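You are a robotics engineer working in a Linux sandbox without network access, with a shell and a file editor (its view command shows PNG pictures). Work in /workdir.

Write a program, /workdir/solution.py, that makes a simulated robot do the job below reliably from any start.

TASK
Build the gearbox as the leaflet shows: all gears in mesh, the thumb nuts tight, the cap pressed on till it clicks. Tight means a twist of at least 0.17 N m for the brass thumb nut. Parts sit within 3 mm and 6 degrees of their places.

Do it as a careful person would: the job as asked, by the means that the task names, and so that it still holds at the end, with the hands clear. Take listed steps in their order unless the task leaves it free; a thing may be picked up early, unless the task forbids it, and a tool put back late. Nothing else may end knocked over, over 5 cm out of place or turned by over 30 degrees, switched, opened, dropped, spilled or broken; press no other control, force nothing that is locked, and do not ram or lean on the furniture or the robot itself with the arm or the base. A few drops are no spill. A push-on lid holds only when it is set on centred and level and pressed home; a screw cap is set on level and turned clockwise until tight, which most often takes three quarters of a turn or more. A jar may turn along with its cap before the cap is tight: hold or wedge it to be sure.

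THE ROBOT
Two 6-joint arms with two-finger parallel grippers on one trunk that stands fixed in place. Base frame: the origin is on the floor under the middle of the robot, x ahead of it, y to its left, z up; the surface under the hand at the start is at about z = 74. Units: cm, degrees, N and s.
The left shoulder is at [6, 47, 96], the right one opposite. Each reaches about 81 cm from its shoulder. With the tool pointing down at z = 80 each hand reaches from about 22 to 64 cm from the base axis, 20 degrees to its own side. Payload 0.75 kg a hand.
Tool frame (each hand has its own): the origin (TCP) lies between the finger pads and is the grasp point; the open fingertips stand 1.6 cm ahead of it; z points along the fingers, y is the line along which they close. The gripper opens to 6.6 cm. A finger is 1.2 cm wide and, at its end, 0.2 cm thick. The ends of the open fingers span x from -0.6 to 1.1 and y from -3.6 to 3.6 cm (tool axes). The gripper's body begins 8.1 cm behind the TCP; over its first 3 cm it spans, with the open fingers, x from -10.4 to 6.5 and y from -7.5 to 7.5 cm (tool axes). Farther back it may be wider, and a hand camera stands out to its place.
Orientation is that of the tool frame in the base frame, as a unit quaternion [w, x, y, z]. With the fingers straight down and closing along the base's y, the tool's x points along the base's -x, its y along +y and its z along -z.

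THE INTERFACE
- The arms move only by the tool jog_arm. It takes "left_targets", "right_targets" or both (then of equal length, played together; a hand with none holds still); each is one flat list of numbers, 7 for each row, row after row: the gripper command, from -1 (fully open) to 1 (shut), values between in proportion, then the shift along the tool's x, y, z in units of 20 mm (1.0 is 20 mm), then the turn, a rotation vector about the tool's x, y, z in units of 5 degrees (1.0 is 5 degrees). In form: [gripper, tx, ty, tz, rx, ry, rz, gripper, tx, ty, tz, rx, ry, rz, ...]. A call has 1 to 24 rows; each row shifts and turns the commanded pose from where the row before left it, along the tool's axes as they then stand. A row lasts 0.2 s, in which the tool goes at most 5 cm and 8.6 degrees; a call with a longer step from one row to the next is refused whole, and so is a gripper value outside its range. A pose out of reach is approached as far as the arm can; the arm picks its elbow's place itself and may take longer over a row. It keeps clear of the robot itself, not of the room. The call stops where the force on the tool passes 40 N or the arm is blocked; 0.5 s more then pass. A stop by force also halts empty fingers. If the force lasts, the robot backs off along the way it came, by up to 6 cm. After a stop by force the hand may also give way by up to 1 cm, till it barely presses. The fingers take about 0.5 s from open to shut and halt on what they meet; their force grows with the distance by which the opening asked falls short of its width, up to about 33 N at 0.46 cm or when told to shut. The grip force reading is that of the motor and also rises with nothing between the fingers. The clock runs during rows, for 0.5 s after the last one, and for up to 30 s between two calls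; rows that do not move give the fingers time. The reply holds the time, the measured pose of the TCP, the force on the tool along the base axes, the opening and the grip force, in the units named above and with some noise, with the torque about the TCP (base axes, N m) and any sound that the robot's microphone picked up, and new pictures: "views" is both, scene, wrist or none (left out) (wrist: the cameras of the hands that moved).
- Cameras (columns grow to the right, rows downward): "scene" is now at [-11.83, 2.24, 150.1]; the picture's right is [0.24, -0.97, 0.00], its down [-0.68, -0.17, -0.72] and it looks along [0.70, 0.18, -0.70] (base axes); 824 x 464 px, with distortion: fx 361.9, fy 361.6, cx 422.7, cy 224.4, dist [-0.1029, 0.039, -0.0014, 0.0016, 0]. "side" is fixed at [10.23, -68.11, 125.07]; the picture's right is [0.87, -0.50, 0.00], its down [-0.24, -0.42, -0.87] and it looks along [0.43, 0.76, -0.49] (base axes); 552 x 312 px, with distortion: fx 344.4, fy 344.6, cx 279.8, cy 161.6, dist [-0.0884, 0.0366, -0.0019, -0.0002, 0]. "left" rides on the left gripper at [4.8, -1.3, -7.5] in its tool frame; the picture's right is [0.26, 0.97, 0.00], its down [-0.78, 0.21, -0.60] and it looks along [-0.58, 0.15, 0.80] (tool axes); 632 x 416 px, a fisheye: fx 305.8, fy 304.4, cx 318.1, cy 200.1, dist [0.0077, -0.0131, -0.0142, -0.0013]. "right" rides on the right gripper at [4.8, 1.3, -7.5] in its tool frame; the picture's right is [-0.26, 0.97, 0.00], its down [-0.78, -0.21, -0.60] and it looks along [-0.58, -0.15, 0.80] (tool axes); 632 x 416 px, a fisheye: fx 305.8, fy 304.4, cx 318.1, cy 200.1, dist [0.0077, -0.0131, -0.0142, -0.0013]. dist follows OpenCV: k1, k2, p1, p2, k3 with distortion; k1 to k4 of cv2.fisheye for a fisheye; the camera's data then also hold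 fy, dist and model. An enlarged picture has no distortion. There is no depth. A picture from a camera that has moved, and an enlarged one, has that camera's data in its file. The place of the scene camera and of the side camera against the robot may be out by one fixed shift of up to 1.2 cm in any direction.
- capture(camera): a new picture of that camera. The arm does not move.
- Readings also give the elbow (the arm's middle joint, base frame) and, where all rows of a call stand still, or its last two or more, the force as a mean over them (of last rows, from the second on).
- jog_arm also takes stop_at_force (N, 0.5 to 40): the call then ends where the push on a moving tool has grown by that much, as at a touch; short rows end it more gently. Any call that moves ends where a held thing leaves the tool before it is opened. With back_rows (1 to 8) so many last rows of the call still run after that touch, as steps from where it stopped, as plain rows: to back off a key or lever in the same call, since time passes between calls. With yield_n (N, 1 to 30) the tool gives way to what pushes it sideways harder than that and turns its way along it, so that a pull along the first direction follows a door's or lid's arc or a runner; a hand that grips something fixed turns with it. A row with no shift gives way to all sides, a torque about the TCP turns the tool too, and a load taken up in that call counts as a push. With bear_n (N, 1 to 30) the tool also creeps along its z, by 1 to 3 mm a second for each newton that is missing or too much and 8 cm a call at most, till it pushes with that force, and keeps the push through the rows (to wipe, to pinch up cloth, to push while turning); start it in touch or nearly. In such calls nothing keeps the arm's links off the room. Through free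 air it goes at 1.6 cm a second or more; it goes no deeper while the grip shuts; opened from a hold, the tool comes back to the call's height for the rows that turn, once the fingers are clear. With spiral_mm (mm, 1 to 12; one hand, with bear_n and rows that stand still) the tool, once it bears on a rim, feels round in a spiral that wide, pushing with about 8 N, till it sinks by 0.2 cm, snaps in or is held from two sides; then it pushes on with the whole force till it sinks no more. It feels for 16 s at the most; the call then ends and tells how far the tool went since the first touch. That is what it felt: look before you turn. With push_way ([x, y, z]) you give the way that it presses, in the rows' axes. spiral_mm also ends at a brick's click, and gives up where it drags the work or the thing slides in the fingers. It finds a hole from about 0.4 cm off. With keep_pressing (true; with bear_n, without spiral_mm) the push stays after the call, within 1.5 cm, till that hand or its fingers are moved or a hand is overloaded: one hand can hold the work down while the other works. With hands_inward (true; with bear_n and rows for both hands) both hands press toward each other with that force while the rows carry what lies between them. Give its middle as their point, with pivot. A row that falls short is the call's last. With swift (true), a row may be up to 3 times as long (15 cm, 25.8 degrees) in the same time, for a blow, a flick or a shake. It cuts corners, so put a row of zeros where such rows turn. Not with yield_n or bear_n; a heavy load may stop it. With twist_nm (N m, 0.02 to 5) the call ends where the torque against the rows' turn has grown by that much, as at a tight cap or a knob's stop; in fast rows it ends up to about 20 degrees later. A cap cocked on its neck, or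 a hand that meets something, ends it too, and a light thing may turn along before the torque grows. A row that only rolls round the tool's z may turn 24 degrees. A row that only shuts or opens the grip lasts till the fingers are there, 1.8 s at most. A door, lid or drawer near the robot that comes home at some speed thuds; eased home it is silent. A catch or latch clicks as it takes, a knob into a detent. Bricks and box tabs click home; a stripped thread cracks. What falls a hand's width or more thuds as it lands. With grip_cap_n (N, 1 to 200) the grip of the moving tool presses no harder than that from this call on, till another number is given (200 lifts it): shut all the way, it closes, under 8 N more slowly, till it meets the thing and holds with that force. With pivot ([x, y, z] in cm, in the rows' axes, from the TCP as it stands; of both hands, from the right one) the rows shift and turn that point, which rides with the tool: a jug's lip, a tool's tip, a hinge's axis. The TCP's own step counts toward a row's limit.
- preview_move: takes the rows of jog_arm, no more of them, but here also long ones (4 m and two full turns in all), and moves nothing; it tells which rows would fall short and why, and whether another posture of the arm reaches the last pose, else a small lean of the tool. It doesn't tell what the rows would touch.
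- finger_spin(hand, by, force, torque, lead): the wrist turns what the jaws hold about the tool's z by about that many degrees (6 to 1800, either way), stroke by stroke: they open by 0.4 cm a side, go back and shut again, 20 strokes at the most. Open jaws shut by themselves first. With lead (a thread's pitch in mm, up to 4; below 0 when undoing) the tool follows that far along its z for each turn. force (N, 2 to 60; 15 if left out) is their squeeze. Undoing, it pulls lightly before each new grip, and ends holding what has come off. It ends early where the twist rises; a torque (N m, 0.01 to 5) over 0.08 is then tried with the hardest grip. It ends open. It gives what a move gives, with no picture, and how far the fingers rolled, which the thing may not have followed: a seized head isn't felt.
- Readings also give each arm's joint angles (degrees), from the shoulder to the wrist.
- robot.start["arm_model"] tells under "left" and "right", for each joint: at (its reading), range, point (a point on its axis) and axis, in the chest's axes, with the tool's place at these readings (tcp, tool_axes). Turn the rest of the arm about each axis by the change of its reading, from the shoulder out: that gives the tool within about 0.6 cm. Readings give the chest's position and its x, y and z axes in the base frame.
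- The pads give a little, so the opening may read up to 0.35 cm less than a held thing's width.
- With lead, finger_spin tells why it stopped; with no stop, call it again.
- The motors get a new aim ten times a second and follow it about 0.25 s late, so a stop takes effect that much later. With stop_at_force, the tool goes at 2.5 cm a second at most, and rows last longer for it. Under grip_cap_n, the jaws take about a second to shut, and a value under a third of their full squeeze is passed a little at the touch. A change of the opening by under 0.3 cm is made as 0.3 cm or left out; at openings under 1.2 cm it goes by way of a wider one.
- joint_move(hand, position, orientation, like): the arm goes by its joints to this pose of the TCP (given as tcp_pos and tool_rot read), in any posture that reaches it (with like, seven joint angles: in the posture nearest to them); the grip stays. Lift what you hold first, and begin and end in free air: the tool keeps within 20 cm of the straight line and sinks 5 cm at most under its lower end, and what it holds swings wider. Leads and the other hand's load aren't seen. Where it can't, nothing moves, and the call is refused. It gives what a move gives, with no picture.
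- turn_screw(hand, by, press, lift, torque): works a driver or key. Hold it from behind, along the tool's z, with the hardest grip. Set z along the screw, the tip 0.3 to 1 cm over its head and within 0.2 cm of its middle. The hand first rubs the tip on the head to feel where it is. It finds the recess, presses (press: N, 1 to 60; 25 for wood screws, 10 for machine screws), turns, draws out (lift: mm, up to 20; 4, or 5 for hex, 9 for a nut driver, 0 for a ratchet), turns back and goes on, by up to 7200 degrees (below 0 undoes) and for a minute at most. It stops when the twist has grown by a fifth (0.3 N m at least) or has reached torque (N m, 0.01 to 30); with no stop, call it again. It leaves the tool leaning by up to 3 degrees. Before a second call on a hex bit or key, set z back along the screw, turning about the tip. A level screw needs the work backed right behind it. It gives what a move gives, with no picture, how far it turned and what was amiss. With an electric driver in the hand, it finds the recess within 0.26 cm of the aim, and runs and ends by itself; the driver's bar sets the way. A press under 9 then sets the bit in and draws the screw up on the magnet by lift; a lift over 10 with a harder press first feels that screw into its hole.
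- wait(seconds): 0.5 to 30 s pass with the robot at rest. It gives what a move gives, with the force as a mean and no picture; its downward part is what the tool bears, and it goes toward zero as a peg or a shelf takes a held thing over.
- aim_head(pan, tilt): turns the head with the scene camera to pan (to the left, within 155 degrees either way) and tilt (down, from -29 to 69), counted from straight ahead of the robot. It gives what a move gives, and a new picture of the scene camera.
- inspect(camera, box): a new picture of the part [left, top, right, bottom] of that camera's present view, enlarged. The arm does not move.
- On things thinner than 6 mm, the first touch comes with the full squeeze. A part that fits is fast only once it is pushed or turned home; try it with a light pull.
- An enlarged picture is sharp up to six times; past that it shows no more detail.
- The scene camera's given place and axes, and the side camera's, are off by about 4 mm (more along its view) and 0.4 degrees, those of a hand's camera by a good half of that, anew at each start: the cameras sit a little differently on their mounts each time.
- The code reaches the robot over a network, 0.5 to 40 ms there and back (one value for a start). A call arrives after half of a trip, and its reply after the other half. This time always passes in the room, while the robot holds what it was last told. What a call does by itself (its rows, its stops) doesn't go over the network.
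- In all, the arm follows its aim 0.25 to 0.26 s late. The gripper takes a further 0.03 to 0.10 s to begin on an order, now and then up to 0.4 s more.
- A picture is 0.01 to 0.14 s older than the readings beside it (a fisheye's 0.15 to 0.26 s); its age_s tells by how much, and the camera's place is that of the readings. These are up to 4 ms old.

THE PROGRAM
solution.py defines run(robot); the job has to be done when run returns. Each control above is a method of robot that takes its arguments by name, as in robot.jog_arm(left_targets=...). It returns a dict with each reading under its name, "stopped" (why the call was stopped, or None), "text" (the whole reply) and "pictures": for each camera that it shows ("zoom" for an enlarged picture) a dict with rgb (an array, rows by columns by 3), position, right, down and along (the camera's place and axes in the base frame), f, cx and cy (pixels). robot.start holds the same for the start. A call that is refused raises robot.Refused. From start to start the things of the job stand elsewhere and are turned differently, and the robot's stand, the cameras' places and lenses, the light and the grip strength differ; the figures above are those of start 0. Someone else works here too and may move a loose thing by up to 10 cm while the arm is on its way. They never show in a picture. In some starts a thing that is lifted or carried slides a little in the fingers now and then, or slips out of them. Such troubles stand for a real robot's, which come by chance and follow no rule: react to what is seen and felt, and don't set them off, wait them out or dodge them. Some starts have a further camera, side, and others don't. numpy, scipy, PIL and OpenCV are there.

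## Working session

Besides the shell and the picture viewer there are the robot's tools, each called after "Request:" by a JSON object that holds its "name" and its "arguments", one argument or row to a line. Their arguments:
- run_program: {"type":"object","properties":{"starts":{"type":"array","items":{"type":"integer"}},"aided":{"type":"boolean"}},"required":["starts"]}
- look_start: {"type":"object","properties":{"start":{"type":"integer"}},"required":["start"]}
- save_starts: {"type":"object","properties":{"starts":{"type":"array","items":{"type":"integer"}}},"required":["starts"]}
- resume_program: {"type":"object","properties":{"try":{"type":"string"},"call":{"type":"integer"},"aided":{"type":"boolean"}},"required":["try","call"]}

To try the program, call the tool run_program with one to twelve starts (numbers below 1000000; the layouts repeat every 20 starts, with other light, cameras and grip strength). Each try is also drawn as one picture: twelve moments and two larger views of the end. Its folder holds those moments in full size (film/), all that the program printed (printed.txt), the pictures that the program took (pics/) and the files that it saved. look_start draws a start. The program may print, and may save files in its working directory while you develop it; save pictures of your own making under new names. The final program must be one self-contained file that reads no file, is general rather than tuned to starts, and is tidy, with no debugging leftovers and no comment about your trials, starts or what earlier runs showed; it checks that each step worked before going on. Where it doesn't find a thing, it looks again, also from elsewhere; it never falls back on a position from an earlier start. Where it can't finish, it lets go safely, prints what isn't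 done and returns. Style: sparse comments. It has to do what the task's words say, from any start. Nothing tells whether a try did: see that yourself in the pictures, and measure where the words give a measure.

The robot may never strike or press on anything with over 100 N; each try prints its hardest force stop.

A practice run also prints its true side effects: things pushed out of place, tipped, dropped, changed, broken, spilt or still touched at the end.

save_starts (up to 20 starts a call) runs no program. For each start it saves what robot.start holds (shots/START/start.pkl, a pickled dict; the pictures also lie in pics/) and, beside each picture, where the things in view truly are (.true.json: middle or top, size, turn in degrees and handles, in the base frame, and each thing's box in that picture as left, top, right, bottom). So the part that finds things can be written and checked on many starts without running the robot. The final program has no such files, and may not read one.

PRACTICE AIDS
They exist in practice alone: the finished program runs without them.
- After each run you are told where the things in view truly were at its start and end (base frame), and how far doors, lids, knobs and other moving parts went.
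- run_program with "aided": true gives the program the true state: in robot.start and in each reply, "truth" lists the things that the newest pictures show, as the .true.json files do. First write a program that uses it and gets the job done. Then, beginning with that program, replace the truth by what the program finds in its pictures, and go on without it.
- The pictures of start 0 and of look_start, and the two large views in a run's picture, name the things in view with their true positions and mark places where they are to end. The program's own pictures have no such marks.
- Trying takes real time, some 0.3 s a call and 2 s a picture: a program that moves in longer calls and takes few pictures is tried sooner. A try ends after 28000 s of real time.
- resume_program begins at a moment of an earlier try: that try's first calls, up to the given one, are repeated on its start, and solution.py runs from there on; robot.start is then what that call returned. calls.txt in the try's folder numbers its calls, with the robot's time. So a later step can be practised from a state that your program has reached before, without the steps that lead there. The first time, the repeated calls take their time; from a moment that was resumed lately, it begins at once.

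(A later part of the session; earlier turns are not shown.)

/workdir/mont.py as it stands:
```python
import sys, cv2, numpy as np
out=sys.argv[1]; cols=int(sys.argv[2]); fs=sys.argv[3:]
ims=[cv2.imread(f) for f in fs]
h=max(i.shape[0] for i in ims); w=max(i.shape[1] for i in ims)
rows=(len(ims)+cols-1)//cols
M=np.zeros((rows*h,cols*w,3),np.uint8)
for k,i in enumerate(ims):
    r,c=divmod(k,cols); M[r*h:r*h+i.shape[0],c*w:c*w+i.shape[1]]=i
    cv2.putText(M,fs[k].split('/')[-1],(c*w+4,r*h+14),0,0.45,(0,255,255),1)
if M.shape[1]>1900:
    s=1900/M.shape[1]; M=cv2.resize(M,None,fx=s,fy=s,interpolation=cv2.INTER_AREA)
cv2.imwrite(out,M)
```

```bash
cd /workdir; D=$(ls -d runs/* | tail -1); grep -v cmd $D/printed.txt | cut -c1-110; python3 mont.py v/a.png 3 $(ls $D/pics/*zoom.png | head -9); python3 mont.py v/b.png 3 $(ls $D/pics/*zoom.png | tail -n +10 | head -9);  python3 mont.py v/c.png 3 $(ls $D/pics/*zoom.png | tail -9)
```

```text
planet0 [258, 65, 378, 185] 1462.9 316.2 704.4 (632, 632, 3) 0.9 ['stopped', 'text', '4.78 times; it has an f,
planet1 [258, 65, 378, 185] 1462.9 316.2 704.4 (632, 632, 3) 1.2 ['stopped', 'text', '4.78 times; it has an f,
planet2 [258, 65, 378, 185] 1462.9 316.2 704.4 (632, 632, 3) 1.2 ['stopped', 'text', '4.78 times; it has an f,
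sun0 [218, 20, 418, 220] 813.9 316.2 574.2 (632, 632, 3) 0.8 ['stopped', 'text', '2.66 times; it has an f, cx 
sun1 [218, 20, 418, 220] 813.9 316.2 574.2 (632, 632, 3) 1.0 ['stopped', 'text', '2.66 times; it has an f, cx 
sun2 [218, 20, 418, 220] 813.9 316.2 574.2 (632, 632, 3) 1.0 ['stopped', 'text', '2.66 times; it has an f, cx 
crank0 [218, 30, 418, 210] 827.3 316.2 572.0 (632, 632, 3) 0.9 ['stopped', 'text', '2.71 times; it has an f, c
crank1 [218, 30, 418, 210] 827.3 316.2 572.0 (632, 632, 3) 1.3 ['stopped', 'text', '2.71 times; it has an f, c
crank2 [218, 30, 418, 210] 827.3 316.2 572.0 (632, 632, 3) 1.3 ['stopped', 'text', '2.71 times; it has an f, c
nut0 [278, 90, 358, 170] 2248.9 316.8 854.9 (632, 632, 3) 1.4 ['stopped', 'text', '7.35 times; it has an f, cx
nut1 [278, 90, 358, 170] 2248.9 316.8 854.9 (632, 632, 3) 0.8 ['stopped', 'text', '7.35 times; it has an f, cx
nut2 [278, 90, 358, 170] 2248.9 316.8 854.9 (632, 632, 3) 1.0 ['stopped', 'text', '7.35 times; it has an f, cx
ring0 [168, 0, 468, 240] 488.5 316.0 492.6 (632, 632, 3) 1.0 ['stopped', 'text', '1.60 times; it has an f, cx 
ring1 [168, 0, 468, 240] 488.5 316.0 492.6 (632, 632, 3) 0.9 ['stopped', 'text', '1.60 times; it has an f, cx 
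ring2 [168, 0, 468, 240] 488.5 316.0 492.6 (632, 632, 3) 1.0 ['stopped', 'text', '1.60 times; it has an f, cx 
base0 [118, 0, 518, 280] 326.9 316.0 422.8 (632, 632, 3) 1.2 ['stopped', 'text', '1.07 times; it has an f, cx 
base1 [118, 0, 518, 280] 326.9 316.0 422.8 (632, 632, 3) 1.3 ['stopped', 'text', '1.07 times; it has an f, cx 
base2 [118, 0, 518, 280] 326.9 316.0 422.8 (632, 632, 3) 1.3 ['stopped', 'text', '1.07 times; it has an f, cx 
base3 [118, 0, 518, 280] 326.9 316.0 422.8 (632, 632, 3) 0.9 ['stopped', 'text', '1.07 times; it has an f, cx 
bearing0 [278, 90, 358, 170] 2248.9 316.8 854.9 (632, 632, 3) 0.7 ['stopped', 'text', '7.35 times; it has an f
bearing1 [278, 90, 358, 170] 2248.9 316.8 854.9 (632, 632, 3) 1.0 ['stopped', 'text', '7.35 times; it has an f
bearing2 [278, 90, 358, 170] 2248.9 316.8 854.9 (632, 632, 3) 0.7 ['stopped', 'text', '7.35 times; it has an f
cover0 [178, 0, 458, 240] 532.0 316.2 505.0 (632, 632, 3) 0.7 ['stopped', 'text', '1.74 times; it has an f, cx
cover1 [178, 0, 458, 240] 532.0 316.2 505.0 (632, 632, 3) 0.8 ['stopped', 'text', '1.74 times; it has an f, cx
cover2 [178, 0, 458, 240] 532.0 316.2 505.0 (632, 632, 3) 1.1 ['stopped', 'text', '1.74 times; it has an f, cx
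cap0 [278, 90, 358, 170] 2248.9 316.8 854.9 (632, 632, 3) 0.8 ['stopped', 'text', '7.35 times; it has an f, cx
cap1 [278, 90, 358, 170] 2248.9 316.8 854.9 (632, 632, 3) 0.8 ['stopped', 'text', '7.35 times; it has an f, cx
cap2 [278, 90, 358, 170] 2248.9 316.8 854.9 (632, 632, 3) 1.0 ['stopped', 'text', '7.35 times; it has an f, cx
133.97073030471802
```

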